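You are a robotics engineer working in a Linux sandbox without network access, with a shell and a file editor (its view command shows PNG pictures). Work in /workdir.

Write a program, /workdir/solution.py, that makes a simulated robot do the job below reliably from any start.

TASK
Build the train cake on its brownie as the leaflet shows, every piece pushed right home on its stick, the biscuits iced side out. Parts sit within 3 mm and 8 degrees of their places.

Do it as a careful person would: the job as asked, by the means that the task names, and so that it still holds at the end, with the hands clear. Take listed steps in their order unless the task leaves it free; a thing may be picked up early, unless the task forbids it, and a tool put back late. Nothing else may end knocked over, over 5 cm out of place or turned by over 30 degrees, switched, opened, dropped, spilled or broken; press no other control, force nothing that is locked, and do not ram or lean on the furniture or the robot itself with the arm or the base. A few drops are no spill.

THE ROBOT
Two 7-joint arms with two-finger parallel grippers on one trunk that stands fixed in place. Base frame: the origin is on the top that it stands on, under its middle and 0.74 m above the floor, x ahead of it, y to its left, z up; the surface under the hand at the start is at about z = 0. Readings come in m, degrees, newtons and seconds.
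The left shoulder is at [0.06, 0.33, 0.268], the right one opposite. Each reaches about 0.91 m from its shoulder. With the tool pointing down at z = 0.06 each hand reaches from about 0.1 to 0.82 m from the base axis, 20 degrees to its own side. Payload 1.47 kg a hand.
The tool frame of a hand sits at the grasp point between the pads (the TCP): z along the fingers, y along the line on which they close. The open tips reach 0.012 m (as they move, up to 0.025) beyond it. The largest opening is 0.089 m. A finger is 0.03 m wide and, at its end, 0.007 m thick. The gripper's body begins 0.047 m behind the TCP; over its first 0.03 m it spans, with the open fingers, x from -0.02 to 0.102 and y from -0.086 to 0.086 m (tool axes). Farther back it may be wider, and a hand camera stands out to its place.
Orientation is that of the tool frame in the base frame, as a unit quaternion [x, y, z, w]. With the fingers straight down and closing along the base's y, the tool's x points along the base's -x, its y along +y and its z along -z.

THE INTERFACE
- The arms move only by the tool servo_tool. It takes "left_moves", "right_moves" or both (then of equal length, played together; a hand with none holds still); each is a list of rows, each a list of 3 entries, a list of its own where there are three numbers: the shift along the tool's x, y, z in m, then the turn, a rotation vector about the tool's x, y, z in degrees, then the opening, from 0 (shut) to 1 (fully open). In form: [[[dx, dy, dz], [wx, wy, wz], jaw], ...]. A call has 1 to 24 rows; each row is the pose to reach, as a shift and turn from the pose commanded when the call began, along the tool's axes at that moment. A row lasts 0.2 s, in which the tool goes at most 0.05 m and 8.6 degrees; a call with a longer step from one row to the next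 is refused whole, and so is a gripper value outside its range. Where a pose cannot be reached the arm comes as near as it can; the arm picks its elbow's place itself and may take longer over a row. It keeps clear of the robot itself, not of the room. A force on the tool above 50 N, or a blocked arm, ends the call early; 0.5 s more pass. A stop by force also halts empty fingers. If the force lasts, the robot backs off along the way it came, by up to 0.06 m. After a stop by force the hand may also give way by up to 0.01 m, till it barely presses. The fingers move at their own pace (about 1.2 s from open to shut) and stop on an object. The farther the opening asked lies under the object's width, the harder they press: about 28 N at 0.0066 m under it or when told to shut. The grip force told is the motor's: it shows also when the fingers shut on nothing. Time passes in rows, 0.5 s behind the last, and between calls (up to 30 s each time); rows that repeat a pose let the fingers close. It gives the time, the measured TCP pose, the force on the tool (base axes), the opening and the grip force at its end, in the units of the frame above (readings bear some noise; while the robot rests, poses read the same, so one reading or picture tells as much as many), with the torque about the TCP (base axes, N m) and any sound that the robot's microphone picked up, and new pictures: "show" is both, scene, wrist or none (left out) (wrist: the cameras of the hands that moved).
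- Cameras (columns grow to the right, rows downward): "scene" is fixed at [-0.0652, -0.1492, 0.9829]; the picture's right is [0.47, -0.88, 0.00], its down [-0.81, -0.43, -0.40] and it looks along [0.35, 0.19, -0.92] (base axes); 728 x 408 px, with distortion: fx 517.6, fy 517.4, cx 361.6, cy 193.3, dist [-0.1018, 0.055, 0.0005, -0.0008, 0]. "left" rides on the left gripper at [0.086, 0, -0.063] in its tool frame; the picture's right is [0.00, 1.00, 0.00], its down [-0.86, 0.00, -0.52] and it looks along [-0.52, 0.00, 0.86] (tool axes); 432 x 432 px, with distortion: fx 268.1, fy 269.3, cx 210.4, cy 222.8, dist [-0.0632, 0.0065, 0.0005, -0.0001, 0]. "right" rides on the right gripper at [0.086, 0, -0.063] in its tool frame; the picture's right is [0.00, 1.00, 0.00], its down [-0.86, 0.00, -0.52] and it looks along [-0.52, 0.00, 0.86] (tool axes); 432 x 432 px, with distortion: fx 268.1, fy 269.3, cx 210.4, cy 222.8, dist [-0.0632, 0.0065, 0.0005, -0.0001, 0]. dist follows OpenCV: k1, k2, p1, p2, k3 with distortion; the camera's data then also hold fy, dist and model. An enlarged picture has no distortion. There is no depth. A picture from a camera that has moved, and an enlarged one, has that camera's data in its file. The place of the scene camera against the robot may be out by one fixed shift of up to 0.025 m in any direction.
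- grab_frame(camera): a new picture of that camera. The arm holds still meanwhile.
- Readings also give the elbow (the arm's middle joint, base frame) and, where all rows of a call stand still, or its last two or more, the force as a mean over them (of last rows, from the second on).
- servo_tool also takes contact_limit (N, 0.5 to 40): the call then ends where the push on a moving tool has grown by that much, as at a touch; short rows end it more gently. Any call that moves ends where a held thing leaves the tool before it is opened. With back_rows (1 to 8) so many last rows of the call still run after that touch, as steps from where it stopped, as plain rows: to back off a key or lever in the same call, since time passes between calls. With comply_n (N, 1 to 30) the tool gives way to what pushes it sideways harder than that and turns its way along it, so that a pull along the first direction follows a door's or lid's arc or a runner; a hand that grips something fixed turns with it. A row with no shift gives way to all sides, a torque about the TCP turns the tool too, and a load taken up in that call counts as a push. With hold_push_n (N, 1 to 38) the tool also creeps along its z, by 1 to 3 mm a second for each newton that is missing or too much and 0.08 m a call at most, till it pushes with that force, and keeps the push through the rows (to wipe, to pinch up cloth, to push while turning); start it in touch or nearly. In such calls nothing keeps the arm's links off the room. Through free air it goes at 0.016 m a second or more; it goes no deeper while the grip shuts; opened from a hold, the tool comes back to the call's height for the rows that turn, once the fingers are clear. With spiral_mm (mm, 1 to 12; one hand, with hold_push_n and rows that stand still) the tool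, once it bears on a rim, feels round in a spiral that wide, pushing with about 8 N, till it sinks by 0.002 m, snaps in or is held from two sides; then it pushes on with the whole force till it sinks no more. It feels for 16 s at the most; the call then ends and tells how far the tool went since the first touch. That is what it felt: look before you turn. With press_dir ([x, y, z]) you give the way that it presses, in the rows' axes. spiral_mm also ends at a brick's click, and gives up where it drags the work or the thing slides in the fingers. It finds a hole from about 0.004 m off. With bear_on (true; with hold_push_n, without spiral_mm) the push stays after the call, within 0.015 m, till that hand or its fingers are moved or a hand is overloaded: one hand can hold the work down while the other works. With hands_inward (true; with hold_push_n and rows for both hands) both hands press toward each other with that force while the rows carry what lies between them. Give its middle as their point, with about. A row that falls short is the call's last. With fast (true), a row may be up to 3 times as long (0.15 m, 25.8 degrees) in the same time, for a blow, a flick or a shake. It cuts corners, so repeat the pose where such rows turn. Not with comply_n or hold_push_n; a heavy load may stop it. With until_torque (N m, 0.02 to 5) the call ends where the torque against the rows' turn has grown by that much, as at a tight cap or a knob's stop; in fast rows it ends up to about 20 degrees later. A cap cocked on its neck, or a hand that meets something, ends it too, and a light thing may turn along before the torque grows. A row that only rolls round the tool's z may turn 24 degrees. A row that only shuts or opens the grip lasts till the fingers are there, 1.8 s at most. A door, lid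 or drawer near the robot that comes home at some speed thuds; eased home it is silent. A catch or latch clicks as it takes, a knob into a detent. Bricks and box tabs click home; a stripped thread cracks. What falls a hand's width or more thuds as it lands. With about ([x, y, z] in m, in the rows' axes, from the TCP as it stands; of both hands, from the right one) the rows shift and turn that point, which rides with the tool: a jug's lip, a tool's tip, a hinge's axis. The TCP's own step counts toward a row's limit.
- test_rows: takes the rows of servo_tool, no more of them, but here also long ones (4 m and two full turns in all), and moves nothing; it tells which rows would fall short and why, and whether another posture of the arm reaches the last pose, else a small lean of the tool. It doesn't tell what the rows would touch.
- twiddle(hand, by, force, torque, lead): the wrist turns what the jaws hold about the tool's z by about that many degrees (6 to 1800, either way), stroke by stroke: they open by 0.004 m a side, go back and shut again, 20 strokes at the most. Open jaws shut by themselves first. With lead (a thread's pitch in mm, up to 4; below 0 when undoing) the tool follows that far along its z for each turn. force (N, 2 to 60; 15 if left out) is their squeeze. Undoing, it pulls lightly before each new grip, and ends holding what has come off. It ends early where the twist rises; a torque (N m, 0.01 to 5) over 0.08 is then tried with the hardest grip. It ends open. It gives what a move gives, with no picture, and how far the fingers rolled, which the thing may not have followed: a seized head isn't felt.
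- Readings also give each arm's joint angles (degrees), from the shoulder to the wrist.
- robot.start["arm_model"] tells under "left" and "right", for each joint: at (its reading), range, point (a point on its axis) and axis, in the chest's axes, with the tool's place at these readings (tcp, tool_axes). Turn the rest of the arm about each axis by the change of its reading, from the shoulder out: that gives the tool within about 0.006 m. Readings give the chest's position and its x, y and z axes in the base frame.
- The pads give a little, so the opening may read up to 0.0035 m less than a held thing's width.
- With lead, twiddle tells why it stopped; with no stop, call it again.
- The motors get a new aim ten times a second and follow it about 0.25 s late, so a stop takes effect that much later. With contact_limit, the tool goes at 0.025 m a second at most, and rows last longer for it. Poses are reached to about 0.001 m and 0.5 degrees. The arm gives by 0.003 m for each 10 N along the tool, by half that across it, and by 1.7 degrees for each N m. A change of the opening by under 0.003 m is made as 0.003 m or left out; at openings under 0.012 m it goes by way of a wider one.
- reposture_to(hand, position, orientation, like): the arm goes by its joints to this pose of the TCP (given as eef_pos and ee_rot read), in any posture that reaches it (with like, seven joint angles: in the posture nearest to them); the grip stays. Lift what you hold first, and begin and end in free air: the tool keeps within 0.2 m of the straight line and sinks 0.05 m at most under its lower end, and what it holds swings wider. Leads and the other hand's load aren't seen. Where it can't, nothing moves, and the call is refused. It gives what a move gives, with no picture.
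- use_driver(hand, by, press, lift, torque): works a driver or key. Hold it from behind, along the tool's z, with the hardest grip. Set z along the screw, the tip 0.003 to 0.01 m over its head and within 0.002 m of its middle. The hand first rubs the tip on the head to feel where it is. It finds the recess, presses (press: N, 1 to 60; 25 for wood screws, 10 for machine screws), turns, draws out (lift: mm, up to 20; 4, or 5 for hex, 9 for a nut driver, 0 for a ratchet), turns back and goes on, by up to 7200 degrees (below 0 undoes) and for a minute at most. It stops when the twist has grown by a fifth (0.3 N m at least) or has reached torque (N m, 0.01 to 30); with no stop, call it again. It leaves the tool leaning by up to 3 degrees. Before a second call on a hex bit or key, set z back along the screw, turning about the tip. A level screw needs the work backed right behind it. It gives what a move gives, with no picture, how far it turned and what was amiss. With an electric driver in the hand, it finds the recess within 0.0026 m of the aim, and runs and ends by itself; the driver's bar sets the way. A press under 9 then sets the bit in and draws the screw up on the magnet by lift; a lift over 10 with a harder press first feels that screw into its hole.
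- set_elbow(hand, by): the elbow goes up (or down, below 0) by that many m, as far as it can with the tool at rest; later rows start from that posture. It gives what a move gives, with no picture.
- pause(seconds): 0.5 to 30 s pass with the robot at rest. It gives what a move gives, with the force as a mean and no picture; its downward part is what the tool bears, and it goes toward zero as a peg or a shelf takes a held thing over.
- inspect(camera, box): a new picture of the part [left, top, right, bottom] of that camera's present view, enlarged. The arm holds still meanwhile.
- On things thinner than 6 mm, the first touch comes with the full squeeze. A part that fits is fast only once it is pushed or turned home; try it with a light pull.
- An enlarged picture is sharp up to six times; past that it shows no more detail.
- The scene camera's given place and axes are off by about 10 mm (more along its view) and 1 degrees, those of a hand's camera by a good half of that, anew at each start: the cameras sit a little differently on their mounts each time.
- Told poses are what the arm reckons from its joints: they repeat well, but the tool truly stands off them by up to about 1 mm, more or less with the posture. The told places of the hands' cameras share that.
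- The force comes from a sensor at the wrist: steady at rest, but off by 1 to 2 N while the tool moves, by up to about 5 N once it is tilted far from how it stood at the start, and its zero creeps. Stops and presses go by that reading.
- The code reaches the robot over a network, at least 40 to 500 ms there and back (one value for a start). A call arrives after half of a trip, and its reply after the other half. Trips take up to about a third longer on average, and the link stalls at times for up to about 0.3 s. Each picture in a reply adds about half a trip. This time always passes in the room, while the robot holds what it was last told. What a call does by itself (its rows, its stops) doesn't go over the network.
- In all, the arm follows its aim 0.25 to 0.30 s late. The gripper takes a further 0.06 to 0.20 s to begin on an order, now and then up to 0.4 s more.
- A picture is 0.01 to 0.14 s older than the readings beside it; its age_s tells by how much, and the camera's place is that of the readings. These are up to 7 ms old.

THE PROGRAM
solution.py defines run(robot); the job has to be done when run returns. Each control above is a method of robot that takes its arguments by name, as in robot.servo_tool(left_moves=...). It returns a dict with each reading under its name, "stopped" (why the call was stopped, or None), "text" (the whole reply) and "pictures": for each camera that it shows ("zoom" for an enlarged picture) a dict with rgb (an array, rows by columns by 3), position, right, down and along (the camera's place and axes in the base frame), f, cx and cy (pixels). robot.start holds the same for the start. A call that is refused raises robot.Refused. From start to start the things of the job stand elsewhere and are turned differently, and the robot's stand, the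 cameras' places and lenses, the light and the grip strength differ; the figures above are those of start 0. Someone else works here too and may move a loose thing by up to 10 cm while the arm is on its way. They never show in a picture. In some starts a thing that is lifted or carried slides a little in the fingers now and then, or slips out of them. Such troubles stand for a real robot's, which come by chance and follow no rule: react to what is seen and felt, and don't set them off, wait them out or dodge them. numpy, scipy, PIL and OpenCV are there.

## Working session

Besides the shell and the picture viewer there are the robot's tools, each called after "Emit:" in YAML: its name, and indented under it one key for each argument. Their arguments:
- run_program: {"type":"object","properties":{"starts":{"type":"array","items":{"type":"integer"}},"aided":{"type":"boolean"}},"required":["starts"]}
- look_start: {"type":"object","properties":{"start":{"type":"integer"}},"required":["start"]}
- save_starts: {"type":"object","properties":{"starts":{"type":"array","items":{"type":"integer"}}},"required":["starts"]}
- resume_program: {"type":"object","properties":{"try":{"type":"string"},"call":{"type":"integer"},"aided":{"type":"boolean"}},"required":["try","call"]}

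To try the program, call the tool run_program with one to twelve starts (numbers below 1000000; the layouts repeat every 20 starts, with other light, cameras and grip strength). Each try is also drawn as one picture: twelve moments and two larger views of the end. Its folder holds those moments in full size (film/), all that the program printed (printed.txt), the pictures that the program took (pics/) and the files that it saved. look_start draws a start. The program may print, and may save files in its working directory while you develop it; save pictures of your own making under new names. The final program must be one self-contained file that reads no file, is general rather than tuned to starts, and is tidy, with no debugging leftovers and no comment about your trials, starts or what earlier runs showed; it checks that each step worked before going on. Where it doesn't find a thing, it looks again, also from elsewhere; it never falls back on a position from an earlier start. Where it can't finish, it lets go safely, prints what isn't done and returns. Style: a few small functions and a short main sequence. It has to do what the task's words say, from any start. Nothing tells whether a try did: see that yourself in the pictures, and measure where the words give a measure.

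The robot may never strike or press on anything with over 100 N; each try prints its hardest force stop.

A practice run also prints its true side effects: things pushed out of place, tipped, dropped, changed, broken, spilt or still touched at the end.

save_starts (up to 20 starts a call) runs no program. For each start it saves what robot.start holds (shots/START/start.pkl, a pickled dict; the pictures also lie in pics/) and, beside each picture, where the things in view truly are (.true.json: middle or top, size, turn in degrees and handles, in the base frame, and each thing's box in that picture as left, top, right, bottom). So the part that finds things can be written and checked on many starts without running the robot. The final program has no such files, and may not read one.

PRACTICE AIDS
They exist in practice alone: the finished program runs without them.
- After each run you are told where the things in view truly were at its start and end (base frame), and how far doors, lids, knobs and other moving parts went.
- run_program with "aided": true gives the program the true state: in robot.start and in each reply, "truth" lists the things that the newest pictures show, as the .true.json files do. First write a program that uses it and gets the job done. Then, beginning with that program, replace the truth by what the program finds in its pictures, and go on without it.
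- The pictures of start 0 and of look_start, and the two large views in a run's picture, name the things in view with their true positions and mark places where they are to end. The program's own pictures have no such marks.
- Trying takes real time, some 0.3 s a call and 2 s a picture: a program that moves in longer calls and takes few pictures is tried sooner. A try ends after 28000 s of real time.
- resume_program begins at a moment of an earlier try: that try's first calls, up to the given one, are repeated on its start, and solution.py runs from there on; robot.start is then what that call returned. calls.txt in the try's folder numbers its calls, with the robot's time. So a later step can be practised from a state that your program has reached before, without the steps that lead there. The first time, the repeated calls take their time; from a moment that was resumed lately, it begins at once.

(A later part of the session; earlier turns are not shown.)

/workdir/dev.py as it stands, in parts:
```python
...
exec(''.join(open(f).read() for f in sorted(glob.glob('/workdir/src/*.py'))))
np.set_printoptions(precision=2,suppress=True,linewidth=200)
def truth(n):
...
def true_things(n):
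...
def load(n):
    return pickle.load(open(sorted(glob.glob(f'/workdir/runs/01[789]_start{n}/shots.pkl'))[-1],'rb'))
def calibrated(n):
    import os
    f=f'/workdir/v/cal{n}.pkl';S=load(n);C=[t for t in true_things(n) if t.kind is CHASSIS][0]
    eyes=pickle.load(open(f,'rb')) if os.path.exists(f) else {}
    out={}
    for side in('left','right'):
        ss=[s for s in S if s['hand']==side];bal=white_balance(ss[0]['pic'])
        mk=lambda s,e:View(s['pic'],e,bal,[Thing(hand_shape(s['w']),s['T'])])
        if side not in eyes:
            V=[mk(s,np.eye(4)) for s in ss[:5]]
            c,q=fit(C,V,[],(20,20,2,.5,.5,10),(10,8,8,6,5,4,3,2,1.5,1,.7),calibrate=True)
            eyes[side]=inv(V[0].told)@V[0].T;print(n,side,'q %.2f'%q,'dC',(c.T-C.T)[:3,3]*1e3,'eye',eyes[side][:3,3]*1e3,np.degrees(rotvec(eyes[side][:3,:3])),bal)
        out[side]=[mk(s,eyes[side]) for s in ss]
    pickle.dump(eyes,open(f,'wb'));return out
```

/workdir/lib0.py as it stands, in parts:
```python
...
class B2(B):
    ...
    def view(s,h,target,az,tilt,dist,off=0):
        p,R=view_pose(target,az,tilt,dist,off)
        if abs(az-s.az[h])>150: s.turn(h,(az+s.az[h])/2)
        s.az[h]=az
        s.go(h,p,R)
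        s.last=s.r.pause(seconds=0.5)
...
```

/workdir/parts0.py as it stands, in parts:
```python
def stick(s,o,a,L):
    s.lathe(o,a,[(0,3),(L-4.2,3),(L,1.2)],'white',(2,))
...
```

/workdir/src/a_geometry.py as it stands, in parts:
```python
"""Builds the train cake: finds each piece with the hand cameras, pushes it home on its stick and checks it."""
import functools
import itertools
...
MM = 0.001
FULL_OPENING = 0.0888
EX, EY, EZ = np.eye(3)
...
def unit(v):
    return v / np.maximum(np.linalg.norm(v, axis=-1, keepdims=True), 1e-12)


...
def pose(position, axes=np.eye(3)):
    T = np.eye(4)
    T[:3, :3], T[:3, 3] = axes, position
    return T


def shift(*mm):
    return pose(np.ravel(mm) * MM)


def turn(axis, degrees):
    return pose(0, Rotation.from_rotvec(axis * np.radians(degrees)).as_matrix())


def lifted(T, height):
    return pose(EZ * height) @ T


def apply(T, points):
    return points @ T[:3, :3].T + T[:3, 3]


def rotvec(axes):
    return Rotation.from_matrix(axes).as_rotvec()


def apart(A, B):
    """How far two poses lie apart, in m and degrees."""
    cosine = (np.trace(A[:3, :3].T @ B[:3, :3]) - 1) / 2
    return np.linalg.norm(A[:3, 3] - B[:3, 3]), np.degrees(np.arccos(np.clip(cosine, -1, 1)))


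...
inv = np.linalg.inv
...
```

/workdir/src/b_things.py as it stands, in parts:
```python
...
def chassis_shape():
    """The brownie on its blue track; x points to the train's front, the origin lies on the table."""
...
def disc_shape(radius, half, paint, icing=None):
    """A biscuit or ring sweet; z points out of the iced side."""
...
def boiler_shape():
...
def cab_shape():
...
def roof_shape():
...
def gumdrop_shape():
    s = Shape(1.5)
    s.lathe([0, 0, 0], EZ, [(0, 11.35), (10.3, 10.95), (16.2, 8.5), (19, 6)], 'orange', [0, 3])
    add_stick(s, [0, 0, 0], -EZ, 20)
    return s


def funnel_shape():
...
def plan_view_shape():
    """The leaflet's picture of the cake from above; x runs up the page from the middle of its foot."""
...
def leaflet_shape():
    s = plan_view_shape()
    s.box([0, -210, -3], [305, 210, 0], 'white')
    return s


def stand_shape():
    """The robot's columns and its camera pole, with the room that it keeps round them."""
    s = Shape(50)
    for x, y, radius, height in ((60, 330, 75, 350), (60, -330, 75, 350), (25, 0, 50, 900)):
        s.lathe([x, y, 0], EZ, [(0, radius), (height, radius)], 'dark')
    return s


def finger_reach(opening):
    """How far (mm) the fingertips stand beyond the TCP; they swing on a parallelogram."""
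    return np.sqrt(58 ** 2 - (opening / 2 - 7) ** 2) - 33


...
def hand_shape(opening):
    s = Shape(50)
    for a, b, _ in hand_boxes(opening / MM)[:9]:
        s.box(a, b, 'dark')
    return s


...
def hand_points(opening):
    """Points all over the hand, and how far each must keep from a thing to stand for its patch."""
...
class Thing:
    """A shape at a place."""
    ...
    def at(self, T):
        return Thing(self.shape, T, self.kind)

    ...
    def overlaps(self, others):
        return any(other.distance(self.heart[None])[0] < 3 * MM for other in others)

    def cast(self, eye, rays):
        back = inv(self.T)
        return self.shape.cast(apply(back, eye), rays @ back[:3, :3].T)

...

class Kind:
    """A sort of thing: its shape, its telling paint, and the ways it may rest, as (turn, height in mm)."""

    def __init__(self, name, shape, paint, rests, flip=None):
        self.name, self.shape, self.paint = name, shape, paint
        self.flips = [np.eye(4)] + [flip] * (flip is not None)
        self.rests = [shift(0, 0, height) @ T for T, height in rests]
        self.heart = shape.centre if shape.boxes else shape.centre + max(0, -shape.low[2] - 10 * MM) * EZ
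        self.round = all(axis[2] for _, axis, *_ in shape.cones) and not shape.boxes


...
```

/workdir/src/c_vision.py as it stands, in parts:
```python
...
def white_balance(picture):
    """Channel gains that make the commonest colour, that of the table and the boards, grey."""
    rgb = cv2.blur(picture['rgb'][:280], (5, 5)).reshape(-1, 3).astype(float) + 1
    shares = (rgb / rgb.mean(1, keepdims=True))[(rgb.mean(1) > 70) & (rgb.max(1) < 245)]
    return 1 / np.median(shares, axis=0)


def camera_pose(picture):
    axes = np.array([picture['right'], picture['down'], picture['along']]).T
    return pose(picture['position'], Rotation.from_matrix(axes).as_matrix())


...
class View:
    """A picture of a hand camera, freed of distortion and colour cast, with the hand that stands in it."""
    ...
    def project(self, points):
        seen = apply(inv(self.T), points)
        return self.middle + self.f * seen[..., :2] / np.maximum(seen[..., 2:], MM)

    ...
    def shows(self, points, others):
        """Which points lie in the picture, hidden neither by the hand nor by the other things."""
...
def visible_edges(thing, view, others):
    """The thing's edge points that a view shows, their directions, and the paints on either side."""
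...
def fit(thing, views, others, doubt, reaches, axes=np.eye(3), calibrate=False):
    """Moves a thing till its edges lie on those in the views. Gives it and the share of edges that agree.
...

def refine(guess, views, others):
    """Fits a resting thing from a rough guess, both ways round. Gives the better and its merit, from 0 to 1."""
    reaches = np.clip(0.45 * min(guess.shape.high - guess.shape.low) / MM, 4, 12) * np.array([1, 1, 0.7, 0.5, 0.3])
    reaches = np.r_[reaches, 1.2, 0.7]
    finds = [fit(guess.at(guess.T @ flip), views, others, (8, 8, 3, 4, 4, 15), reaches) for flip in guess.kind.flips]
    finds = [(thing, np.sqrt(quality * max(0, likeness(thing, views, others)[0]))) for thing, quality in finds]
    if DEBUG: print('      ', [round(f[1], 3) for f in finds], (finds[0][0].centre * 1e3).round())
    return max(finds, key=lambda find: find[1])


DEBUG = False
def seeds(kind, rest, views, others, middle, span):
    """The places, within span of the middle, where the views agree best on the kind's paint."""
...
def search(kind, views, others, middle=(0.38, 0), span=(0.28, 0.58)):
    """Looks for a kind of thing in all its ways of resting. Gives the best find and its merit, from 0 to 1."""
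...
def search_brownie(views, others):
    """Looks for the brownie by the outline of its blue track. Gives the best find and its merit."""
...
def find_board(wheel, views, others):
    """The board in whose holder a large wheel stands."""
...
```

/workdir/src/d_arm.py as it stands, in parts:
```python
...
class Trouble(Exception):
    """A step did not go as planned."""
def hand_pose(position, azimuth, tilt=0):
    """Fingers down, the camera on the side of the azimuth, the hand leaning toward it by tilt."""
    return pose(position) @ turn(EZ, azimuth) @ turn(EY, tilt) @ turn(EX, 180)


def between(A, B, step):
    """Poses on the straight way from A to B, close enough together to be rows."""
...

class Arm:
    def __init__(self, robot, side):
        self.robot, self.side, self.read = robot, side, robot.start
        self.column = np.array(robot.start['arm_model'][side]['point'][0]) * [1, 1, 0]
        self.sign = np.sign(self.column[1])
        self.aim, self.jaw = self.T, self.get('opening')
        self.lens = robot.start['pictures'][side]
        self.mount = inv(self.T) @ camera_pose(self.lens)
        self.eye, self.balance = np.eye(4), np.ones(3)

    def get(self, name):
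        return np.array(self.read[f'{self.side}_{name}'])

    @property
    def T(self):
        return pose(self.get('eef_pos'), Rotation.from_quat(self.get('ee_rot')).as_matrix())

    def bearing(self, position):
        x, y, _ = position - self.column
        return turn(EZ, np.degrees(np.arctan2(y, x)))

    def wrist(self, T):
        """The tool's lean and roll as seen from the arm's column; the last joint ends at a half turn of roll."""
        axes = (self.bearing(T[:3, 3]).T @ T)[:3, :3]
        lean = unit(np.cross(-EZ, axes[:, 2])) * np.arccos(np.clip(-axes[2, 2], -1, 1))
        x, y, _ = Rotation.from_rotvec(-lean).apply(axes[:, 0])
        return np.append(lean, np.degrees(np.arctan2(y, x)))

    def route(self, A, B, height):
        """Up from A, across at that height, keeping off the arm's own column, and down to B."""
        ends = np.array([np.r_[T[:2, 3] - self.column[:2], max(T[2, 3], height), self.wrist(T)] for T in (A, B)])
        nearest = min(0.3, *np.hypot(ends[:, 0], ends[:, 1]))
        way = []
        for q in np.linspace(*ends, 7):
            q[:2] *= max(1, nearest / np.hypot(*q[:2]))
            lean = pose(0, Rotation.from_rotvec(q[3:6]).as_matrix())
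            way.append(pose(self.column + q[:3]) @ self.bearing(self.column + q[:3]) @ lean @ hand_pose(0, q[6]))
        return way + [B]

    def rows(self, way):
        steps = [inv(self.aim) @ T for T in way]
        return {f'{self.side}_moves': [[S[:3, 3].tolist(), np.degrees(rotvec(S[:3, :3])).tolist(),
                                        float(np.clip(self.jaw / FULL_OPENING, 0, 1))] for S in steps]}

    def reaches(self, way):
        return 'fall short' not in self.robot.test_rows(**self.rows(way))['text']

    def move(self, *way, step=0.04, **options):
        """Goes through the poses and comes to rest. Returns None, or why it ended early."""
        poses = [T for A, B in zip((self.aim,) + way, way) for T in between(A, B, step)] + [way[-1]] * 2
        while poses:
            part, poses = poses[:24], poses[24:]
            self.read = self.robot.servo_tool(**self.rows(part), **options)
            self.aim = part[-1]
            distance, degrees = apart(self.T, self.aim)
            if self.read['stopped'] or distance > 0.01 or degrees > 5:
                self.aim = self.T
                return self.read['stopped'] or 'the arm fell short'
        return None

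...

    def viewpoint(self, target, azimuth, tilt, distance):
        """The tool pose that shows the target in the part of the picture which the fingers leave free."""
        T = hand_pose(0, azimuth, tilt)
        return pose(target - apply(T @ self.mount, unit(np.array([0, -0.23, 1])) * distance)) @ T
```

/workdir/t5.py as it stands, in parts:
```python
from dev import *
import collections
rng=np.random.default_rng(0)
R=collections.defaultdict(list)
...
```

```bash
cd /workdir && python - <<'E'
s=open('src/b_things.py').read()
a=s.index("class Kind:")
s=s[:a]+'''def grasps(middle, closing, approach, width, leans, offsets, depths, cost=0):
    """Ways to hold a thing at a point (mm): the tool's pose on it, its width there, and how awkward that is.

    The hand leans about the closing line; the point lies an offset beside the pads' middle, a depth from their tips.
    """
    axes = pose(np.array(middle) * MM, np.array([np.cross(closing, approach), closing, approach]).T)
    return [Grasp(axes @ turn(EY, lean) @ turn(EZ, side) @ shift(offset, 0, depth - finger_reach(width)), width * MM,
                  cost + (offset / 10) ** 4 + 0.7 * depths.index(depth))
            for lean, side, offset, depth in itertools.product(leans, (0, 180), offsets, depths)]


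Grasp = collections.namedtuple('Grasp', 'T width cost')


class Kind:
    """A sort of thing: its shape and telling paint, the ways it may rest, as (turn, height in mm), and be held.

    flip turns it into a pose that looks much the same; twin, into one that is just as good.
    """

    def __init__(self, name, shape, paint, rests, holds=(), flip=None, twin=None, soft=False):
        self.name, self.shape, self.paint, self.grasps, self.soft = name, shape, paint, holds, soft
        self.rests = [shift(0, 0, height) @ T for T, height in rests]
        self.flips, self.twins = [[LEVEL] + [T] * (T is not None) for T in (flip, twin)]
        self.round = not shape.boxes and all(axis[2] for _, axis, *_ in shape.cones)
        self.heart = shape.centre + self.round * max(0, -shape.low[2] - 10 * MM) * EZ

    def alike(self, T):
        """All poses that are as good as T; round things are spun from where their y lies level."""
        level = np.degrees(np.arctan2(T[2, 1], T[2, 0]))
        spins = [turn(EZ, level + spin) for spin in range(0, 360, 15)] if self.round else [LEVEL]
        return [T @ spin @ twin for spin in spins for twin in self.twins]


LEVEL, UPENDED, REVERSED, CROSSWISE = np.eye(4), turn(EX, 180), turn(EZ, 180), turn(EZ, 90)


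def disc_kind(name, radius, half, paint, icing, holder):
    rests = [(turn(EY, 90), holder), (LEVEL, half + 4), (UPENDED, half + 4), (turn(EY, 90), radius + 4)]
    holds = grasps([0, 0, 0], EY, EX, 2 * radius - 1.4, range(-75, 76, 15), (0, 7, -7, 9.5, -9.5, 12, -12), (11, 7, 4))
    return Kind(name, disc_shape(radius, half, paint, icing), paint, rests, holds,
                **{'flip' if icing else 'twin': UPENDED}, soft=not icing)


CHASSIS = Kind('brownie', chassis_shape(), 'blue', [(LEVEL, 0)], flip=REVERSED)
LEAFLET = Kind('leaflet', plan_view_shape(), 'blue', [(turn(EY, -60), 0)])
LARGE = disc_kind('large wheel', 27.9, 5, 'tan', 'red', 43)
SMALL = disc_kind('small wheel', 21.9, 5, 'tan', 'red', 37)
RING = disc_kind('ring sweet', 11, 6.5, 'pink', None, 35)
BISCUIT = disc_kind('chocolate biscuit', 24.85, 4.5, 'brown', 'yellow', 40)
BOILER = Kind('boiler', boiler_shape(), 'green', [(LEVEL, 30)], flip=REVERSED, soft=True, holds=[
    grasp for x in (0, 12, -12, 24, -24) for roll in (0, 15, -15, 30, -30)
    for grasp in grasps([x, 0, 0], turn(EX, roll)[:3, 1], -turn(EX, roll)[:3, 2], 54, range(-30, 31, 15), [0], (11, 6),
                        (x / 16) ** 2)])
CAB = Kind('cab', cab_shape(), 'red', [(LEVEL, 6)], flip=CROSSWISE, twin=REVERSED, soft=True,
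           holds=grasps([0, 0, 67.6], EX, -EZ, 52, (0, 15, -15, 30, -30), (0, 8, -8), (13.5, 11)))
ROOF = Kind('roof', roof_shape(), 'brown', [(LEVEL, 6)], flip=CROSSWISE, twin=REVERSED, holds=[
    grasp for closing, width in ((EY, 69.2), (EX, 55))
    for grasp in grasps([0, 0, 9.2], closing, -EZ, width, (0, 10, -10), (0, 9, -9), (6.5, 4.5))])
GUMDROP = Kind('gumdrop', gumdrop_shape(), 'orange', [(LEVEL, 28), (turn(EY, 90), 15), (UPENDED, 23)],
               grasps([0, 0, 7], EY, -EZ, 22, range(0, 166, 15), (0, 5, -5, 9, -9), (8, 5, 3)),
               flip=shift(0, 0, 18) @ UPENDED, soft=True)
FUNNEL = Kind('funnel', funnel_shape(), 'tan', [(turn(EY, 78), 13), (UPENDED, 44), (LEVEL, 32)],
              grasps([0, 0, 37], EY, -EZ, 32, range(0, 166, 15), (0, 5, -5, 9, -9), (10, 6)), soft=True)


'''
open('src/b_things.py','w').write(s)
s=open('src/a_geometry.py').read()
s=s.replace("import functools","import collections\nimport functools")
open('src/a_geometry.py','w').write(s)

s=open('src/d_arm.py').read()
a=s.index("class Arm:");b=s.index("    def bearing")
s=s[:a]+'''class Arm:
    """One arm with its camera. It may carry a load: a thing, held at a pose in the tool's frame."""

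    def __init__(self, robot, side):
        self.robot, self.side, self.read = robot, side, robot.start
        self.column = np.array(robot.start['arm_model'][side]['point'][0]) * [1, 1, 0]
        self.sign = np.sign(self.column[1])
        self.aim, self.jaw = self.T, float(self.get('opening'))
        self.lens = robot.start['pictures'][side]
        self.mount = inv(self.T) @ camera_pose(self.lens)
        self.eye, self.balance = np.eye(4), None
        self.load, self.held, self.width, self.refused = None, None, None, []
        self.parking = hand_pose(self.column + [0.15, self.sign * 0.32, 0.3], self.sign * 60)

    def get(self, name):
        return np.array(self.read[f'{self.side}_{name}'])

    @property
    def T(self):
        return pose(self.get('eef_pos'), Rotation.from_quat(self.get('ee_rot')).as_matrix())

    @property
    def gripping(self):
        return self.get('grasp_force') > 1.1

    def bulk(self):
        """Points on the hand and its load in the tool's frame, with their margins."""
        points, margins = hand_points(self.jaw)
        if self.load is None:
            return points, margins
        extra = self.load.at(self.held).points[::4]
        return np.r_[points, extra], np.r_[margins, np.full(len(extra), MM)]

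    def strain(self, poses):
        """A rough measure of how awkward each tool pose is for this arm; infinite where it is of no use."""
        x, z, position = poses[..., :3, 0], poses[..., :3, 2], poses[..., :3, 3]
        lean = np.degrees(np.arccos(np.clip(-z[..., 2], -1, 1)))
        out = (position - 0.247 * z - self.column)[..., :2]
        side = (x + x[..., 2:] * (z - EZ) / (1.001 - z[..., 2:]))[..., :2]
        roll = np.degrees(np.arccos(np.clip((unit(side) * unit(out)).sum(-1), -1, 1)))
        out = np.linalg.norm(out, axis=-1)
        strain = (lean / 25) ** 2 + (roll / 125) ** 6 + ((out - np.clip(out, 0.25, 9)) / 0.025) ** 2 + (out / 0.6) ** 4
        useless = (lean > 72) | (roll > 165) | (out < 0.17) | (out > 0.74)
        for T in self.refused:
            useless |= (np.linalg.norm(position - T[:3, 3], axis=-1) < 0.025) & (x @ T[:3, 0] + z @ T[:3, 2] > 1.985)
        return np.where(useless, np.inf, strain)

'''+s[b:]
a=s.index("    def move(");b=s.index("    def viewpoint")
s=s[:a]+'''    def send(self, poses, **options):
        self.read = self.robot.servo_tool(**self.rows(poses), **options)
        distance, degrees = apart(self.T, poses[-1])
        stopped = self.read['stopped'] or ('the arm fell short' if distance > 0.008 or degrees > 4 else None)
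        self.aim = self.T if stopped else poses[-1]
        if self.load:
            self.load.T = self.T @ self.held
        return stopped

    def move(self, *way, step=0.04, **options):
        """Goes through the poses and comes to rest. A soft load that only seems to have left is carried on."""
        poses = [T for A, B in zip((self.aim,) + way, way) for T in between(A, B, step)] + [way[-1]] * 2
        for _ in range(len(poses) + 5):
            part, poses = poses[:24], poses[24:]
            stopped = self.send(part, **options)
            if stopped and 'left the tool' in stopped and (self.load is None or self.gripping):
                poses = part[np.argmin([np.dot(apart(self.T, T), (400, 1)) for T in part]):] + poses
            elif stopped or not poses:
                break
        if stopped:
            self.refused += [way[-1]] * ('fell short' in stopped)
            raise Trouble(stopped)

    def set_jaw(self, opening):
        self.jaw = min(opening, FULL_OPENING)
        self.send([self.aim])

    def rest(self):
        self.read = self.robot.pause(seconds=0.5)

    def look(self, thing=None):
        """A view from the hand's camera; if a thing is given, enlarged round it."""
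        if thing is None:
            picture = self.robot.grab_frame(camera=self.side)['pictures'][self.side]
        else:
            size, f = self.lens['rgb'].shape[0], self.lens['f']
            x, y, depth = apply(inv(self.T @ self.mount @ self.eye), thing.centre)
            half = int(np.clip(f * (thing.shape.radius + 0.015) / depth, size / 10, size / 2))
            u, v = np.clip([self.lens['cx'] + f * x / depth, self.lens['cy'] + f * y / depth], half, size - half)
            box = [int(u) - half, int(v) - half, int(u) + half, int(v) + half]
            picture = self.robot.inspect(camera=self.side, box=box)['pictures']['zoom']
        if self.balance is None:
            self.balance = white_balance(picture)
        hand = [Thing(hand_shape(float(self.get('opening'))), self.T)]
        if self.load not in (None, thing):
            hand.append(self.load.at(self.load.T))
        return View(picture, self.eye, self.balance, hand)

'''+s[b:]
open('src/d_arm.py','w').write(s)
E
cat > src/e_scene.py <<'E'
# ---------------------------------------------------------------- what stands where

SURE = 0.42  # the merit from which a find is believed


def clearance(poses, bulk, things):
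    """How near (m, up to 0.03) the points of the bulk come to the table and the things at these tool poses."""
    poses, (points, margins) = np.array(poses), bulk
    points = (points @ poses[:, :3, :3].transpose(0, 2, 1) + poses[:, None, :3, 3]).reshape(-1, 3)
    margins = np.tile(margins, len(poses))
    least, squares = min(0.03, (points[:, 2] - margins).min()), (points * points).sum(1)
    for thing in things:
        shape, centre = thing.shape, thing.centre
        near = np.flatnonzero(squares - 2 * points @ centre + centre @ centre < (shape.radius + margins + least) ** 2)
        local = apply(inv(thing.T), points[near])
        inside = (abs(local - shape.centre) - (shape.high - shape.low) / 2).max(1) < margins[near] + least
        if least > 0 and inside.any():
            least = min(least, (shape.distance(local[inside]) - margins[near[inside]]).min())
    return least


class Scene:
    """The two arms and all things on the table. The train is the brownie, followed by the pieces on it."""

    def __init__(self, robot):
        self.arms = [Arm(robot, 'left'), Arm(robot, 'right')]
        self.fixed, self.loose, self.train = [Thing(stand_shape(), LEVEL)], [], []

    def others(self, *but):
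        but += tuple(arm.load for arm in self.arms)
        return [thing for thing in self.train + self.loose + self.fixed if thing not in but]

    def put(self, thing, T):
        """Notes a thing's place; the brownie takes its pieces along."""
        for piece in self.train[1:] if thing.kind is CHASSIS else []:
            piece.T = T @ inv(thing.T) @ piece.T
        thing.T = T

    def way(self, arm, T):
        """A way for the hand to a pose, high enough to pass over everything."""
        bulk = arm.bulk()
        for height in (0.19, 0.22, 0.25, 0.28, 0.31, 0.34, 0.37):
            way = arm.route(arm.aim, T, height)
            lowest = min(apply(pose_, bulk[0])[:, 2].min() for pose_ in way[:-1])
            if lowest > 0.168 and clearance(way[1:-2], bulk, self.fixed[1:]) > 0.02:
                break
        return way

    def make_room(self, arm=None):
        """Parks all other arms."""
        for other in self.arms:
            if other is not arm and apart(other.aim, other.parking)[0] > 0.05:
                other.move(*self.way(other, other.parking))

    def reaches(self, arm, *poses):
        self.make_room(arm)
        if arm.reaches(self.way(arm, poses[0]) + list(poses[1:])):
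            return True
        arm.refused.append(poses[-1])
        return False

    def travel(self, arm, T):
        self.make_room(arm)
        arm.move(*self.way(arm, T), step=0.025 if arm.load else 0.04)

    def glance(self, arm, target, azimuth, tilt, distance):
        """A view of the target from as near to that viewpoint as the arm gets."""
        with contextlib.suppress(Trouble):
            self.travel(arm, arm.viewpoint(np.array(target), arm.sign * azimuth, tilt, distance))
        return arm.look()

    def circle(self, target, distance, count, thing=None):
        """Brings a hand to a few viewpoints round the target, well apart, and yields its arm at each."""
        arms = [arm for arm in self.arms if arm.load] or sorted(self.arms, key=lambda arm: -arm.sign * target[1])
        taken, others = [], self.others(thing)
        for arm in arms:
            poses = np.array([arm.viewpoint(target, azimuth, tilt, distance)
                              for azimuth in range(0, 360, 20) for tilt in (18, 0)])
            for strain, T in sorted(zip(arm.strain(poses) + [0, 3] * 18, poses), key=lambda option: option[0]):
                eye = (T @ arm.mount)[:3, 3]
                ray = (target - eye)[None]
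                if (len(taken) < count and strain < np.inf and all(unit(ray) @ other < 0.72 for other in taken)
                        and all(other.cast(eye, ray)[0] > 0.93 for other in others)
                        and clearance([T, lifted(T, 0.05)], arm.bulk(), self.others()) > 0.02 and self.reaches(arm, T)):
                    taken.append(unit(ray)[0])
                    self.travel(arm, T)
                    yield arm
            if len(taken) > 1:
                break

    def sweep(self):
        """Views of the whole table."""
        return [arm.look() for y in (0.42, 0.15, -0.15, -0.42) for x in (0.24, 0.45)
                for arm in self.circle(np.array([x, y, 0.02]), 0.37, 2)]

    def calibrate(self, arm):
        """Finds the brownie, and from several views of it how the camera truly sits on the hand."""
        for y in (0, 0.08, -0.08, 0.18, -0.18, 0):
            views = [self.glance(arm, [0.29, y, 0], 0, 5, 0.4)]
            brownie, merit = search_brownie(views, [])
            if merit < SURE:
                continue
            target = brownie.centre * [1, 1, 0.4]
            views += [self.glance(arm, target, *angles, 0.32) for angles in ((-100, 5), (-45, -35), (10, 20), (75, 5))]
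            brownie, _ = fit(brownie, views, [], (20, 20, 2, 0.5, 0.5, 10), (10, 8, 6, 4, 3), calibrate=True)
            brownie = brownie.at(upright(refine(brownie, views, [])[0].T))
            brownie, quality = fit(brownie, views, [], (20, 20, 2, 0.5, 0.5, 10), (3, 2, 1.5, 1, 0.7), calibrate=True)
            note('calibrated', arm.side, quality, brownie, (inv(views[0].told) @ views[0].T)[:3, 3] * 1e3)
            if quality > 0.5:
                arm.eye, self.train = inv(views[0].told) @ views[0].T, [brownie]
                return views
        raise Trouble('the brownie is not to be seen')

    def survey(self, kinds):
        """Finds the brownie, the leaflet, the boards and all pieces."""
        views = []
        for arm in self.arms:
            views += self.calibrate(arm)
            views += [self.glance(arm, [x, arm.sign * y, 0], azimuth, 14, 0.37) for x, y, azimuth in
                      ((0.27, 0.19, 0), (0.38, 0.29, -90), (0.33, 0.36, -15), (0.38, 0.27, 80))]
        leaflet, merit = search(LEAFLET, views, self.others())
        if merit < 0.33:
            views += [self.glance(self.arms[1], [0.48, y, 0.05], -20, -45, 0.4) for y in (0, -0.2)]
            leaflet, merit = search(LEAFLET, views, self.others())
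        if merit > 0.33:
            sheet = Thing(leaflet_shape(), leaflet.T)
            self.fixed.append(fit(sheet, views, self.others(), (10, 10, 2, 1, 1, 5), (12, 8, 5, 3, 2, 1))[0])
        note('leaflet', merit, leaflet)
        swept = False
        for kind in sorted(kinds, key=lambda kind: -kind.shape.radius * (1 + (kind is LARGE))):
            piece, merit = search(kind, views, self.others())
            if merit < SURE and not swept:
                views, swept = views + self.sweep(), True
                piece, merit = search(kind, views, self.others())
            note('found', kind.name, merit, piece)
            if piece is None:
                raise Trouble(f'no {kind.name} is to be seen')
            if kind is LARGE:
                board, quality = find_board(piece, views, self.others() + [piece])
                self.fixed += [board] * int(quality > 0.25)
                note('board', quality, board)
            self.loose.append(piece)

    def recheck(self, thing, views):
        """Corrects a thing's place from the views; tells whether it is there."""
        found, merit = refine(thing, views, self.others(thing, *self.train * (thing.kind is CHASSIS)) + self.train[1:])
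        note('  recheck', thing.kind.name, merit, found, thing)
        if merit > SURE and not found.overlaps([other for other in self.loose if other is not thing]):
            self.put(thing, found.T)
            return True
        return False

    def locate(self, thing):
        """Looks at a thing from nearby. If it is gone, looks round its last place, then over the whole table.

        Returns wide views of its surroundings.
        """
        phantoms, brownie = [], thing.kind is CHASSIS
        for attempt in range(4):
            pairs = [(arm.look(), arm.look(thing)) for arm in self.circle(thing.centre, 0.33 if brownie else 0.25, 2, thing)]
            if self.recheck(thing, [close for _, close in pairs]):
                return [wide for wide, _ in pairs]
            phantoms += [thing.at(thing.T)] * (attempt > 0)
            others, middle = self.others(thing, *self.train * brownie) + phantoms, thing.centre
            views = self.sweep() if attempt == 1 else [arm.look() for arm in self.circle(middle, 0.38, 3, thing)]
            found, merit = (search_brownie(views, others) if brownie else search(thing.kind, views, others)
                            if attempt == 1 else search(thing.kind, views, others, middle[:2], (0.18, 0.18)))
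            note('  search', thing.kind.name, merit, found)
            if merit > 0.3:
                self.put(thing, found.T)
        raise Trouble(f'the {thing.kind.name} is not to be seen')

    def locate_with_neighbours(self, piece):
        """Locates a piece, and any thing that should show beside it but has been moved."""
        views = self.locate(piece)
        for thing in self.train[:1] + self.loose:
            others = self.others(thing)
            showing = [view for view in views if view.shows(thing.points[::7], others).mean() > 0.6]
            if thing is not piece and showing:
                found, merit = refine(thing, showing, others, flips=False)
                if merit < 0.25 or apart(found.T, thing.T)[0] > 6 * MM:
                    note('  neighbour', thing.kind.name, merit, found, thing)
                    self.locate(thing)


E
cat > src/f_plan.py <<'E'
# ---------------------------------------------------------------- choosing how to hold a piece

class Stop:
    """Where a piece is taken or left: poses that are equally good, and the straight way out along an axis."""

    def __init__(self, piece, places, obstacles, gap, axis=EZ, travel=0):
        self.piece, self.places, self.obstacles = piece, np.array(places), obstacles
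        self.gap, self.axis, self.travel = gap * MM, axis, travel * MM

    def path(self, T):
        """The tool's poses: clear of the stick with the piece, clear of the piece without it, and at the place."""
        return pose(self.axis * (self.travel + 5 * MM)) @ T, T @ shift(0, 0, -45), T

    def crowding(self, place, grasp):
        """A cost for how near the hand comes to other things on its ways in and out; infinite if it touches."""
        out, back, T = self.path(place @ grasp.T)
        empty, shut = hand_points(grasp.width + self.gap), hand_points(grasp.width - 6 * MM * self.piece.kind.soft)
        least = min(clearance([T], empty, self.obstacles), clearance([T], shut, self.obstacles))
        sliding = [T @ shift(0, 0, -mm) for mm in (0, 9, 18, 30)]
        if least < 0 or clearance(sliding, empty, [self.piece.at(place)]) <= 0:
            return np.inf
        rising = [lifted(out, height) for height in (0, 0.012, 0.03, 0.06, 0.11)]
        least = min(least, clearance(sliding[1:] + [lifted(back, h) for h in (0, 0.04, 0.1)], empty, self.obstacles),
                    clearance(rising, shut, self.obstacles))
        return np.inf if least < 0 else 3 * np.exp(-least / (1.5 * MM))


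def choose(scene, arms, grasps_, stops):
    """The easiest arm and grasp that serve at all stops, with the piece's place at each; None if there is none."""
    poses = [stop.places @ np.array([grasp.T for grasp in grasps_])[:, None] for stop in stops]
    crowding = [np.full(each.shape[:2], -1.0) for each in poses]
    base, reached, strains = np.array([grasp.cost for grasp in grasps_]), set(), None
    while True:
        strains = strains or [np.array([arm.strain(each) for arm in arms]) for each in poses]
        costs = [strain + np.maximum(crowd, 0) for strain, crowd in zip(strains, crowding)]
        totals = base + sum(cost.min(2) for cost in costs)
        a, g = np.unravel_index(totals.argmin(), totals.shape)
        if totals[a, g] == np.inf:
            return None
        picks = [(s, cost[a, g].argmin()) for s, cost in enumerate(costs)]
        unseen = [(s, p) for s, p in picks if crowding[s][g, p] < 0]
        untried = [(s, p) for s, p in picks if (a, g, s, p) not in reached]
        if unseen:
            s, p = unseen[-1]
            crowding[s][g, p] = stops[s].crowding(stops[s].places[p], grasps_[g])
        elif untried:
            s, p = untried[-1]
            out, back, T = stops[s].path(poses[s][g, p])
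            if scene.reaches(arms[a], lifted(out, 0.03), out, back, T):
                reached.add((a, g, s, p))
            else:
                note('  refused', arms[a].side, s, T)
                strains = None
        else:
            note('plan', arms[a].side, totals[a, g], 'grasp', base[g], 'strain', [strains[s][a, g, p] for s, p in picks],
                 'crowd', [crowding[s][g, p] for s, p in picks], 'checks', sum((c >= 0).sum() for c in crowding),
                 *[poses[s][g, p] for s, p in picks])
            return arms[a], grasps_[g], [stops[s].places[p] for s, p in picks]


def taking(scene, piece):
    return Stop(piece, piece.kind.alike(piece.T), scene.others(piece), 11)


def seating(scene, piece, step):
    seat = step.base(scene).T @ step.seat
    return Stop(piece, piece.kind.alike(seat), scene.others(piece), 8, seat[:3, 2], step.travel)


def laying(scene, piece, rest):
    """The roomiest places on the boards or the bare table for laying a piece down in that way."""
    x, y = np.meshgrid(np.arange(0.29, 0.46, 0.02), np.arange(-0.42, 0.43, 0.02))
    spots, others = np.c_[x.ravel(), y.ravel(), np.zeros(x.size)], scene.others(piece)
    room = np.min([thing.distance(spots + 0.024 * EZ) + (thing.kind is None) * 0 for thing in others], axis=0)
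    return Stop(piece, [], others, 11)


E
cat > src/g_job.py <<'E'
# ---------------------------------------------------------------- the job

class Step:
    """A piece's seat on the brownie or the boiler (mm). It slides on against its own z, over a travel (mm)."""

    def __init__(self, name, kind, on, position, attitude, travel):
        self.name, self.kind, self.on, self.seat, self.travel = name, kind, on, shift(position) @ attitude, travel

    def base(self, scene):
        return next(thing for thing in scene.train if thing.kind is self.on)


STEPS = [Step('rear right wheel', LARGE, CHASSIS, (-57, -42.7, 42.4), turn(EX, 90), 16.3),
         Step('front right wheel', SMALL, CHASSIS, (47, -42.7, 36.4), turn(EX, 90), 16.3),
         Step('rear left wheel', LARGE, CHASSIS, (-57, 42.7, 42.4), turn(EX, -90), 16.3),
         Step('front left wheel', SMALL, CHASSIS, (47, 42.7, 36.4), turn(EX, -90), 16.3),
         Step('right buffer', RING, CHASSIS, (91.1, -21, 38.1), turn(EY, 90), 19.4),
         Step('left buffer', RING, CHASSIS, (91.1, 21, 38.1), turn(EY, 90), 19.4),
         Step('boiler', BOILER, CHASSIS, (25, 0, 79.7), LEVEL, 22.4),
         Step('boiler door', BISCUIT, BOILER, (56.8, 0, 2), turn(EY, 90), 16),
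         Step('cab', CAB, CHASSIS, (-60, 0, 55.6), LEVEL, 81.4),
         Step('roof', ROOF, CHASSIS, (-60, 0, 123.8), LEVEL, 13.5),
         Step('dome', GUMDROP, BOILER, (-27, 0, 27), LEVEL, 20),
         Step('funnel', FUNNEL, BOILER, (27, 0, 27), LEVEL, 20)]


def grip(arm, piece, width):
    """Closes the fingers on a piece: firmly on a hard one, little by little on a soft one."""
    for under in (-3, 0.2, 3.4, 6.6, 9.8) if piece.kind.soft else (4.5,):
        arm.set_jaw(width - under * MM)
        arm.rest()
        note('  grip', under, arm.get('opening') * 1e3, arm.get('grasp_force'))
        if arm.get('grasp_force') > 2.4:
            arm.load, arm.held, arm.width = piece, inv(arm.T) @ piece.T, width
            arm.held[1, 3] -= apply(arm.held, piece.kind.heart)[1]
            return
    arm.set_jaw(width + 11 * MM)
    raise Trouble(f'the fingers found no {piece.kind.name}')


def release(arm):
    """Opens the fingers and draws them back from the piece."""
    arm.load = None
    arm.set_jaw(arm.width + 8 * MM)
    arm.move(arm.aim @ shift(0, 0, -45), step=0.01)


def take(scene, arm, piece, grasp):
    """Brings the hand over a piece, makes sure that it is still there, and grips it."""
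    arm.set_jaw(grasp.width + 11 * MM)
    scene.travel(arm, piece.T @ grasp.T @ shift(0, 0, -45))
    found, quality = fit(piece, [arm.look(piece)], scene.others(piece), (1.5, 1.5, 1, 2, 2, 2), (4, 3, 2, 1.2, 0.7))
    note('  hover', quality, found, piece)
    if quality < 0.25 or apart(found.T, piece.T)[0] > 5 * MM:
        raise Trouble(f'the {piece.kind.name} has been moved')
    piece.T, arm.aim = found.T, arm.T
    try:
        arm.move(piece.T @ grasp.T @ shift(0, 0, -30), piece.T @ grasp.T, step=0.005, contact_limit=5)
        grip(arm, piece, grasp.width)
    except Trouble:
        arm.move(arm.aim @ shift(0, 0, -45), step=0.01)
        raise


def sight_load(scene, arm):
    """Sees how the piece sits in the fingers, where it may have slid."""
    piece, closing = arm.load, arm.held[1, :3]
    squash = pose(0, np.eye(3) - piece.kind.soft * max(0, 1 - arm.get('opening') / arm.width) * np.outer(closing, closing))
    views, axes, finds = [arm.look(piece)], arm.T[:3, :3], []
    for x, z, angle in [(0, 0, 0), (0, 8, 0), (8, 0, 0), (-8, 0, 0), (0, -8, 0), (0, 0, 20), (0, 0, -20)]:
        guess = piece.at(arm.T @ shift(x, 0, z) @ turn(EY, angle) @ arm.held @ squash)
        finds.append(fit(guess, views, scene.others(), (3, 0.5, 3, 2, 8, 2), (6, 4, 3, 2, 1.2, 0.7, 0.5), axes))
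        if finds[-1][1] > 0.5:
            break
    found, quality = max(finds, key=lambda find: find[1])
    note('  in hand', quality, len(finds), inv(arm.T) @ found.T @ inv(squash) @ inv(arm.held), arm.get('grasp_force'))
    dump(views[0], [found])
    if quality < 0.25:
        raise Trouble(f'the {piece.kind.name} is not to be seen in the fingers')
    piece.T = found.T @ inv(squash)
    arm.held = inv(arm.T) @ piece.T


def sight_base(scene, arm, base):
    """Corrects the place of the brownie or boiler from where the hand stands; tells whether it is still there."""
    doubt = (2, 2, 0.7, 0.2, 0.2, 1.5) if base.kind is CHASSIS else (1.5, 1.5, 1, 3, 1, 1.5)
    views = [arm.look(base)]
    found, quality = fit(base, views, scene.others(base), doubt, (5, 3, 2, 1.2, 0.7), base.T[:3, :3])
    note('  base', quality, found, base)
    dump(views[0], [found], scene.others(base))
    if quality < 0.35:
        return False
    scene.put(base, found.T)
    return True


def push_home(arm, home, axis, start):
    """Slides the load from start (mm) along the axis to the tool pose home, feeling its way. Tells if it got there."""
    arm.rest()
    idle, give, drag = arm.get('contact_force'), np.zeros(3), 0
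    limit = 4 if axis[2] > 0.7 else 2
    out = start
    while out > -3:
        out -= 1 if out < 4.5 else 2 if start - out < 11 or out < 10 else min(8, out - 8)
        arm.move(pose(axis * out * MM + give) @ home)
        force = arm.get('contact_force') - idle
        push = force @ axis
        sideways = force - push * axis
        give += sideways * 0.25 * MM * (np.linalg.norm(sideways) > 1)
        note('    out', out, 'push', push, 'side', sideways, 'g', arm.get('grasp_force'), (arm.T - arm.aim)[:3, 3] * 1e3, level=2)
        if push > limit:
            break
    note('  pushed to', out, push)
    return out < 3


def line_up(scene, arm, step):
    """Brings the load before the tip of its stick. Gives the seat, turned as the piece will have it."""
    base = step.base(scene)
    for _ in range(4):
        stop = seating(scene, arm.load, step)
        plan = choose(scene, [arm], [Grasp(inv(arm.held), arm.width, 0)], [stop])
        if plan is None:
            break
        seat = inv(base.T) @ plan[2][0]
        planned = stop.path(base.T @ seat @ inv(arm.held))[0]
        scene.travel(arm, lifted(planned, 0.03))
        sight_load(scene, arm)
        if not sight_base(scene, arm, base):
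            scene.locate(scene.train[0])
            continue
        before = stop.path(base.T @ seat @ inv(arm.held))[0]
        distance, degrees = apart(before, planned)
        if distance < 6 * MM and degrees < 6:
            arm.aim = arm.T
            arm.move(lifted(before, 0.03), before, step=0.005, contact_limit=5)
            return seat
    raise Trouble(f'the {step.name} cannot be lined up')


def push_on(scene, arm, step):
    """Puts the load on its stick, and lets go of it once it is home."""
    base = step.base(scene)
    for _ in range(3):
        seat = line_up(scene, arm, step)
        sight_load(scene, arm)
        sight_base(scene, arm, base)
        home, axis, start = base.T @ seat @ inv(arm.held), (base.T @ step.seat)[:3, 2], step.travel + 5
        arm.aim = arm.T
        arm.move(pose(axis * start * MM) @ home)
        if push_home(arm, home, axis, start):
            return release(arm)
        arm.move(pose(axis * start * MM) @ home, step=0.004)
    raise Trouble(f'the {step.name} does not go on')


def standing_off(scene, arm, piece, step):
    """Sees how far (mm) a piece on its stick stands off its seat; infinite if it isn't there."""
    base = step.base(scene)
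    sight_base(scene, arm, base)
    seat, views = base.T @ step.seat, [arm.look(piece)]
    guess = piece.at(min(piece.kind.alike(seat), key=lambda T: apart(T, piece.T)[1]))
    found, quality = fit(guess, views, scene.others(piece), (0.7, 0.7, 4, 3, 3, 2), (4, 3, 2, 1.2, 0.7), seat[:3, :3])
    note('  seated', quality, inv(guess.T) @ found.T)
    dump(views[0], [found], scene.others(piece))
    piece.T = found.T
    return (inv(seat) @ found.T)[2, 3] / MM if quality > 0.25 else np.inf


def mount(scene, step):
    """Fetches the piece for a step and seats it."""
    seat = step.base(scene).T @ step.seat
    piece = min((thing for thing in scene.loose if thing.kind is step.kind), key=lambda thing: apart(thing.T, seat)[0])
    for _ in range(3):
        for arm in scene.arms:
            arm.refused = []
        try:
            scene.locate_with_neighbours(piece)
            plan = choose(scene, scene.arms, piece.kind.grasps, [taking(scene, piece), seating(scene, piece, step)])
            if plan is None:
                raise Trouble('no plan')
            arm, grasp, (piece.T, _) = plan
            take(scene, arm, piece, grasp)
            arm.move(lifted(arm.aim, 0.035), step=0.005)
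            sight_load(scene, arm)
            push_on(scene, arm, step)
            standing_off(scene, arm, piece, step)
            scene.loose.remove(piece)
            scene.train.append(piece)
            return
        except Trouble as trouble:
            note('TROUBLE', trouble)
            if any(arm.load for arm in scene.arms):
                raise
    raise Trouble(f'the {step.name} could not be put on')


def run(robot):
    scene, todo = Scene(robot), list(STEPS)
    try:
        scene.survey([step.kind for step in STEPS])
        while todo:
            note('=====', todo[0].name, scene.arms[0].read['time'], scene.arms[1].read['time'])
            mount(scene, todo[0])
            todo.pop(0)
    except Trouble as trouble:
        print(f'Stopped: {trouble}. Not done: {", ".join(step.name for step in todo)}.')
    scene.make_room()
E
cat > debug.py <<'E'


# ---------------------------------------------------------------- development only
import time as _time
_N = [0]; _T0 = _time.time(); _LOG = open('log.txt', 'w')


def _fmt(x, previous):
    if isinstance(x, Thing):
        if isinstance(previous, Thing):
            return 'd' + _fmt(pose((previous.T - x.T)[:3, 3], previous.T[:3, :3] @ inv(x.T[:3, :3])), None)
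        return '@' + _fmt(x.centre * 1e3, None)
    if isinstance(x, np.ndarray) and x.shape == (4, 4):
        if x[2, 2] < -0.2:
            return '<%s az %.0f lean %.0f to %.0f>' % (_fmt(x[:3, 3] * 1e3, None), np.degrees(np.arctan2(x[1, 0], x[0, 0])), np.degrees(np.arccos(min(1, -x[2, 2]))), np.degrees(np.arctan2(-x[1, 2], -x[0, 2])))
        return '<%s %s>' % (_fmt(x[:3, 3] * 1e3, None), _fmt(np.degrees(rotvec(x[:3, :3])), None))
    if isinstance(x, (np.ndarray, list)) and np.ndim(x): return '[' + ' '.join('%.1f' % v for v in x) + ']'
    if isinstance(x, (float, np.floating, np.ndarray)): return '%.2f' % x
    return str(x)


def note(*items, level=1):
    print('%4.0f' % (_time.time() - _T0), *[_fmt(x, p) for x, p in zip(items, (None,) + items)], file=_LOG, flush=True)


def dump(view, things, others=()):
    im = np.clip(view.rgb, 0, 255).astype(np.uint8).copy()
    for t in things:
        for u, v in view.project(visible_edges(t, view, others)[0]):
            cv2.circle(im, (int(u * 16), int(v * 16)), 12, (0, 255, 255), -1, cv2.LINE_AA, 4)
    _N[0] += 1
    cv2.imwrite('d%03d.jpg' % _N[0], im[..., ::-1]); print('     (d%03d)' % _N[0], file=_LOG)
E
cat > build.sh <<'E'
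#!/bin/bash
cd /workdir; cat src/*.py debug.py $1 > solution.py; python -c "import ast;ast.parse(open('solution.py').read())"
E
chmod +x build.sh
python - <<'E'
s=open('/workdir/src/a_geometry.py').read()
s=s.replace("import functools","import contextlib\nimport functools")
s=s.replace('''def apply(T, points):''','''def upright(T):
    """The pose set flat on the table."""
    return pose(T[:3, 3] * [1, 1, 0]) @ turn(EZ, np.degrees(np.arctan2(T[1, 0], T[0, 0])))


def apply(T, points):''')
open('/workdir/src/a_geometry.py','w').write(s)
s=open('/workdir/src/c_vision.py').read()
s=s.replace("def refine(guess, views, others):","def refine(guess, views, others, flips=True):").replace("for flip in guess.kind.flips]","for flip in guess.kind.flips[:1 + flips]]")
s=s.replace("    if DEBUG: print('      ', [round(f[1], 3) for f in finds], (finds[0][0].centre * 1e3).round())\n","    if len(views) == 2 and flips: note('      flips', [f[1] for f in finds])\n").replace("DEBUG = False\n","")
open('/workdir/src/c_vision.py','w').write(s)
s=open('/workdir/dev.py').read()
s=s.replace("np.set_printoptions","note=lambda *a,**k:None\nnp.set_printoptions")
open('/workdir/dev.py','w').write(s)
E
./build.sh; cat > t10.py <<'E'
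from dev import *
import dev,os
os.chdir('v');exec(open('../debug.py').read().replace("open('log.txt', 'w')","sys.stdout"),dev.__dict__)
class R:
    start=pickle.load(open('/workdir/shots/0/start.pkl','rb'))
for n in map(int,sys.argv[1:]):
    sc=Scene(R);sc.reaches=lambda *a:True
    TT=true_things(n);sc.train=[t for t in TT if t.kind is CHASSIS];sc.fixed+=[t for t in TT if t.kind in(None,LEAFLET)];sc.loose=[t for t in TT if t.kind not in(None,LEAFLET,CHASSIS)]
    print('LAYOUT',n)
    for st in STEPS:
        seat=st.base(sc).T@st.seat;c=[t for t in sc.loose if t.kind is st.kind]
        if not c: continue
        p=min(c,key=lambda t:apart(t.T,seat)[0]);print('%-18s'%st.name,end='')
        if choose(sc,sc.arms,p.kind.grasps,[taking(sc,p),seating(sc,p,st)]) is None: print('NO PLAN', choose(sc,sc.arms,p.kind.grasps,[taking(sc,p)]) is not None)
        p.T=seat;sc.loose.remove(p);sc.train.append(p)
E
export OMP_NUM_THREADS=1 OPENBLAS_NUM_THREADS=1; timeout 500 python t10.py 0
```

```text
LAYOUT 0
rear right wheel    10 plan right 9.60 grasp 2.77 strain [1.1 3.8] crowd [0.1 1.8] checks 1532 <[201.8 267.1 56.9] az -4 lean 15 to -94> <[316.2 74.8 54.8] az -89 lean 30 to 1>
front right wheel   10 plan left 2.26 grasp 0.81 strain [0.4 0.1] crowd [0.5 0.5] checks 81 <[198.3 183.5 48.8] az -4 lean 15 to -94> <[205.1 70.4 48.6] az -89 lean 0 to -134>
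rear left wheel     13 plan left 4.61 grasp 2.21 strain [1.2 0.6] crowd [0.0 0.6] checks 426 <[182.7 -213.2 59.8] az 178 lean 15 to 88> <[306.4 -32.3 59.2] az -89 lean 15 to -179>
front left wheel    13 plan right 1.83 grasp 0.81 strain [0.5 0.1] crowd [0.0 0.5] checks 59 <[185.5 -132.7 49.2] az -2 lean 0 to -50> <[206.9 -34.0 48.6] az 91 lean 0 to 46>
right buffer        46 plan left 3.31 grasp 1.40 strain [1.1] crowd [0.8] checks 414 <[224.4 349.6 55.2] az -4 lean 15 to -4>
NO PLAN True
left buffer         78 plan left 3.91 grasp 1.64 strain [1.8] crowd [0.4] checks 856 <[187.7 -298.0 57.0] az -2 lean 15 to -2>
NO PLAN True
boiler              79 plan left 2.42 grasp 0.00 strain [0.7 1.1] crowd [0.2 0.3] checks 26 <[281.1 362.4 42.6] az -100 lean 15 to -10> <[228.1 15.9 89.8] az -179 lean 15 to -89>
boiler door         86 plan left 8.42 grasp 2.77 strain [1.4 1.8] crowd [0.0 2.5] checks 1143 <[252.1 -296.6 54.9] az -2 lean 15 to 88> <[159.3 9.7 95.0] az 1 lean 30 to -89>
cab                 86 plan right 0.99 grasp 0.00 strain [0.2 0.3] crowd [0.0 0.5] checks 10 <[313.0 -115.0 83.9] az 125 lean 0 to -180> <[313.0 20.0 131.5] az 91 lean 0 to -180>
roof                86 plan right 1.36 grasp 0.70 strain [0.1 0.3] crowd [0.3 0.0] checks 56 <[377.0 -226.0 30.7] az -32 lean 0 to -180> <[313.0 20.0 146.5] az 1 lean 0 to -180>
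dome                92 plan right 2.32 grasp 1.46 strain [0.1 0.2] crowd [0.2 0.3] checks 936 <[380.0 -309.2 56.9] az -2 lean 0 to -180> <[260.0 19.1 135.6] az 1 lean 0 to -180>
funnel              93 plan right 6.41 grasp 0.76 strain [2.1 3.4] crowd [0.1 0.0] checks 146 <[266.1 196.4 42.7] az 101 lean 33 to -79> <[212.9 6.6 153.1] az -44 lean 45 to -44>
```

```bash
cd /workdir && cat > x20.py <<'E'


def run(robot):
    sc=Scene(robot);L,R=sc.arms
    def least(arm,f,lo=.05,hi=.27):
        sc.make_room(arm);why=''
        for _ in range(5):
            m=(lo+hi)/2;T=f(m)
            t=robot.test_rows(**arm.rows(sc.way(arm,T)))['text']
            if 'fall short' in t: lo=m;why=t[t.index('fall short')+10:][:90]
            else: hi=m
        return '%.0f %s'%(hi*1e3,why.replace('\n',' '))
    L.set_jaw(.03);R.set_jaw(.03)
    for y,tilt,roll in((0,0,0),(0,-15,0),(0,15,0),(.04,0,0),(.08,0,0),(0,0,-30),(0,0,30)):
        print('pole L',y,tilt,roll,least(L,lambda x:pose([x,y,.055])@turn(EX,roll)@hand_pose(0,0,tilt)))
    print('pole L az90',least(L,lambda x:hand_pose([x,0,.055],90)))
    print('pole R az90',least(R,lambda x:hand_pose([x,0,.055],90)))
    L.set_jaw(.065);R.set_jaw(.065)
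    for y,tilt,roll in((.33,0,0),(.27,0,0),(.27,0,30),(.39,0,0)):
        print('col R',y,tilt,roll,least(R,lambda x:pose([x,y,.055])@turn(EX,roll)@hand_pose(0,0,tilt),.12,.34))
    for y,tilt,roll in((.33,0,0),(.33,15,0),(.33,0,30),(.33,0,-30),(.33,0,45),(.27,0,0),(.27,0,15),(.27,0,30),(.39,0,-15),(.2,0,0)):
        print('col L',y,tilt,roll,least(L,lambda x:pose([x,y,.055])@turn(EX,roll)@hand_pose(0,0,tilt),.12,.34))
E
./build.sh x20.py
```

```text
(no output)
```

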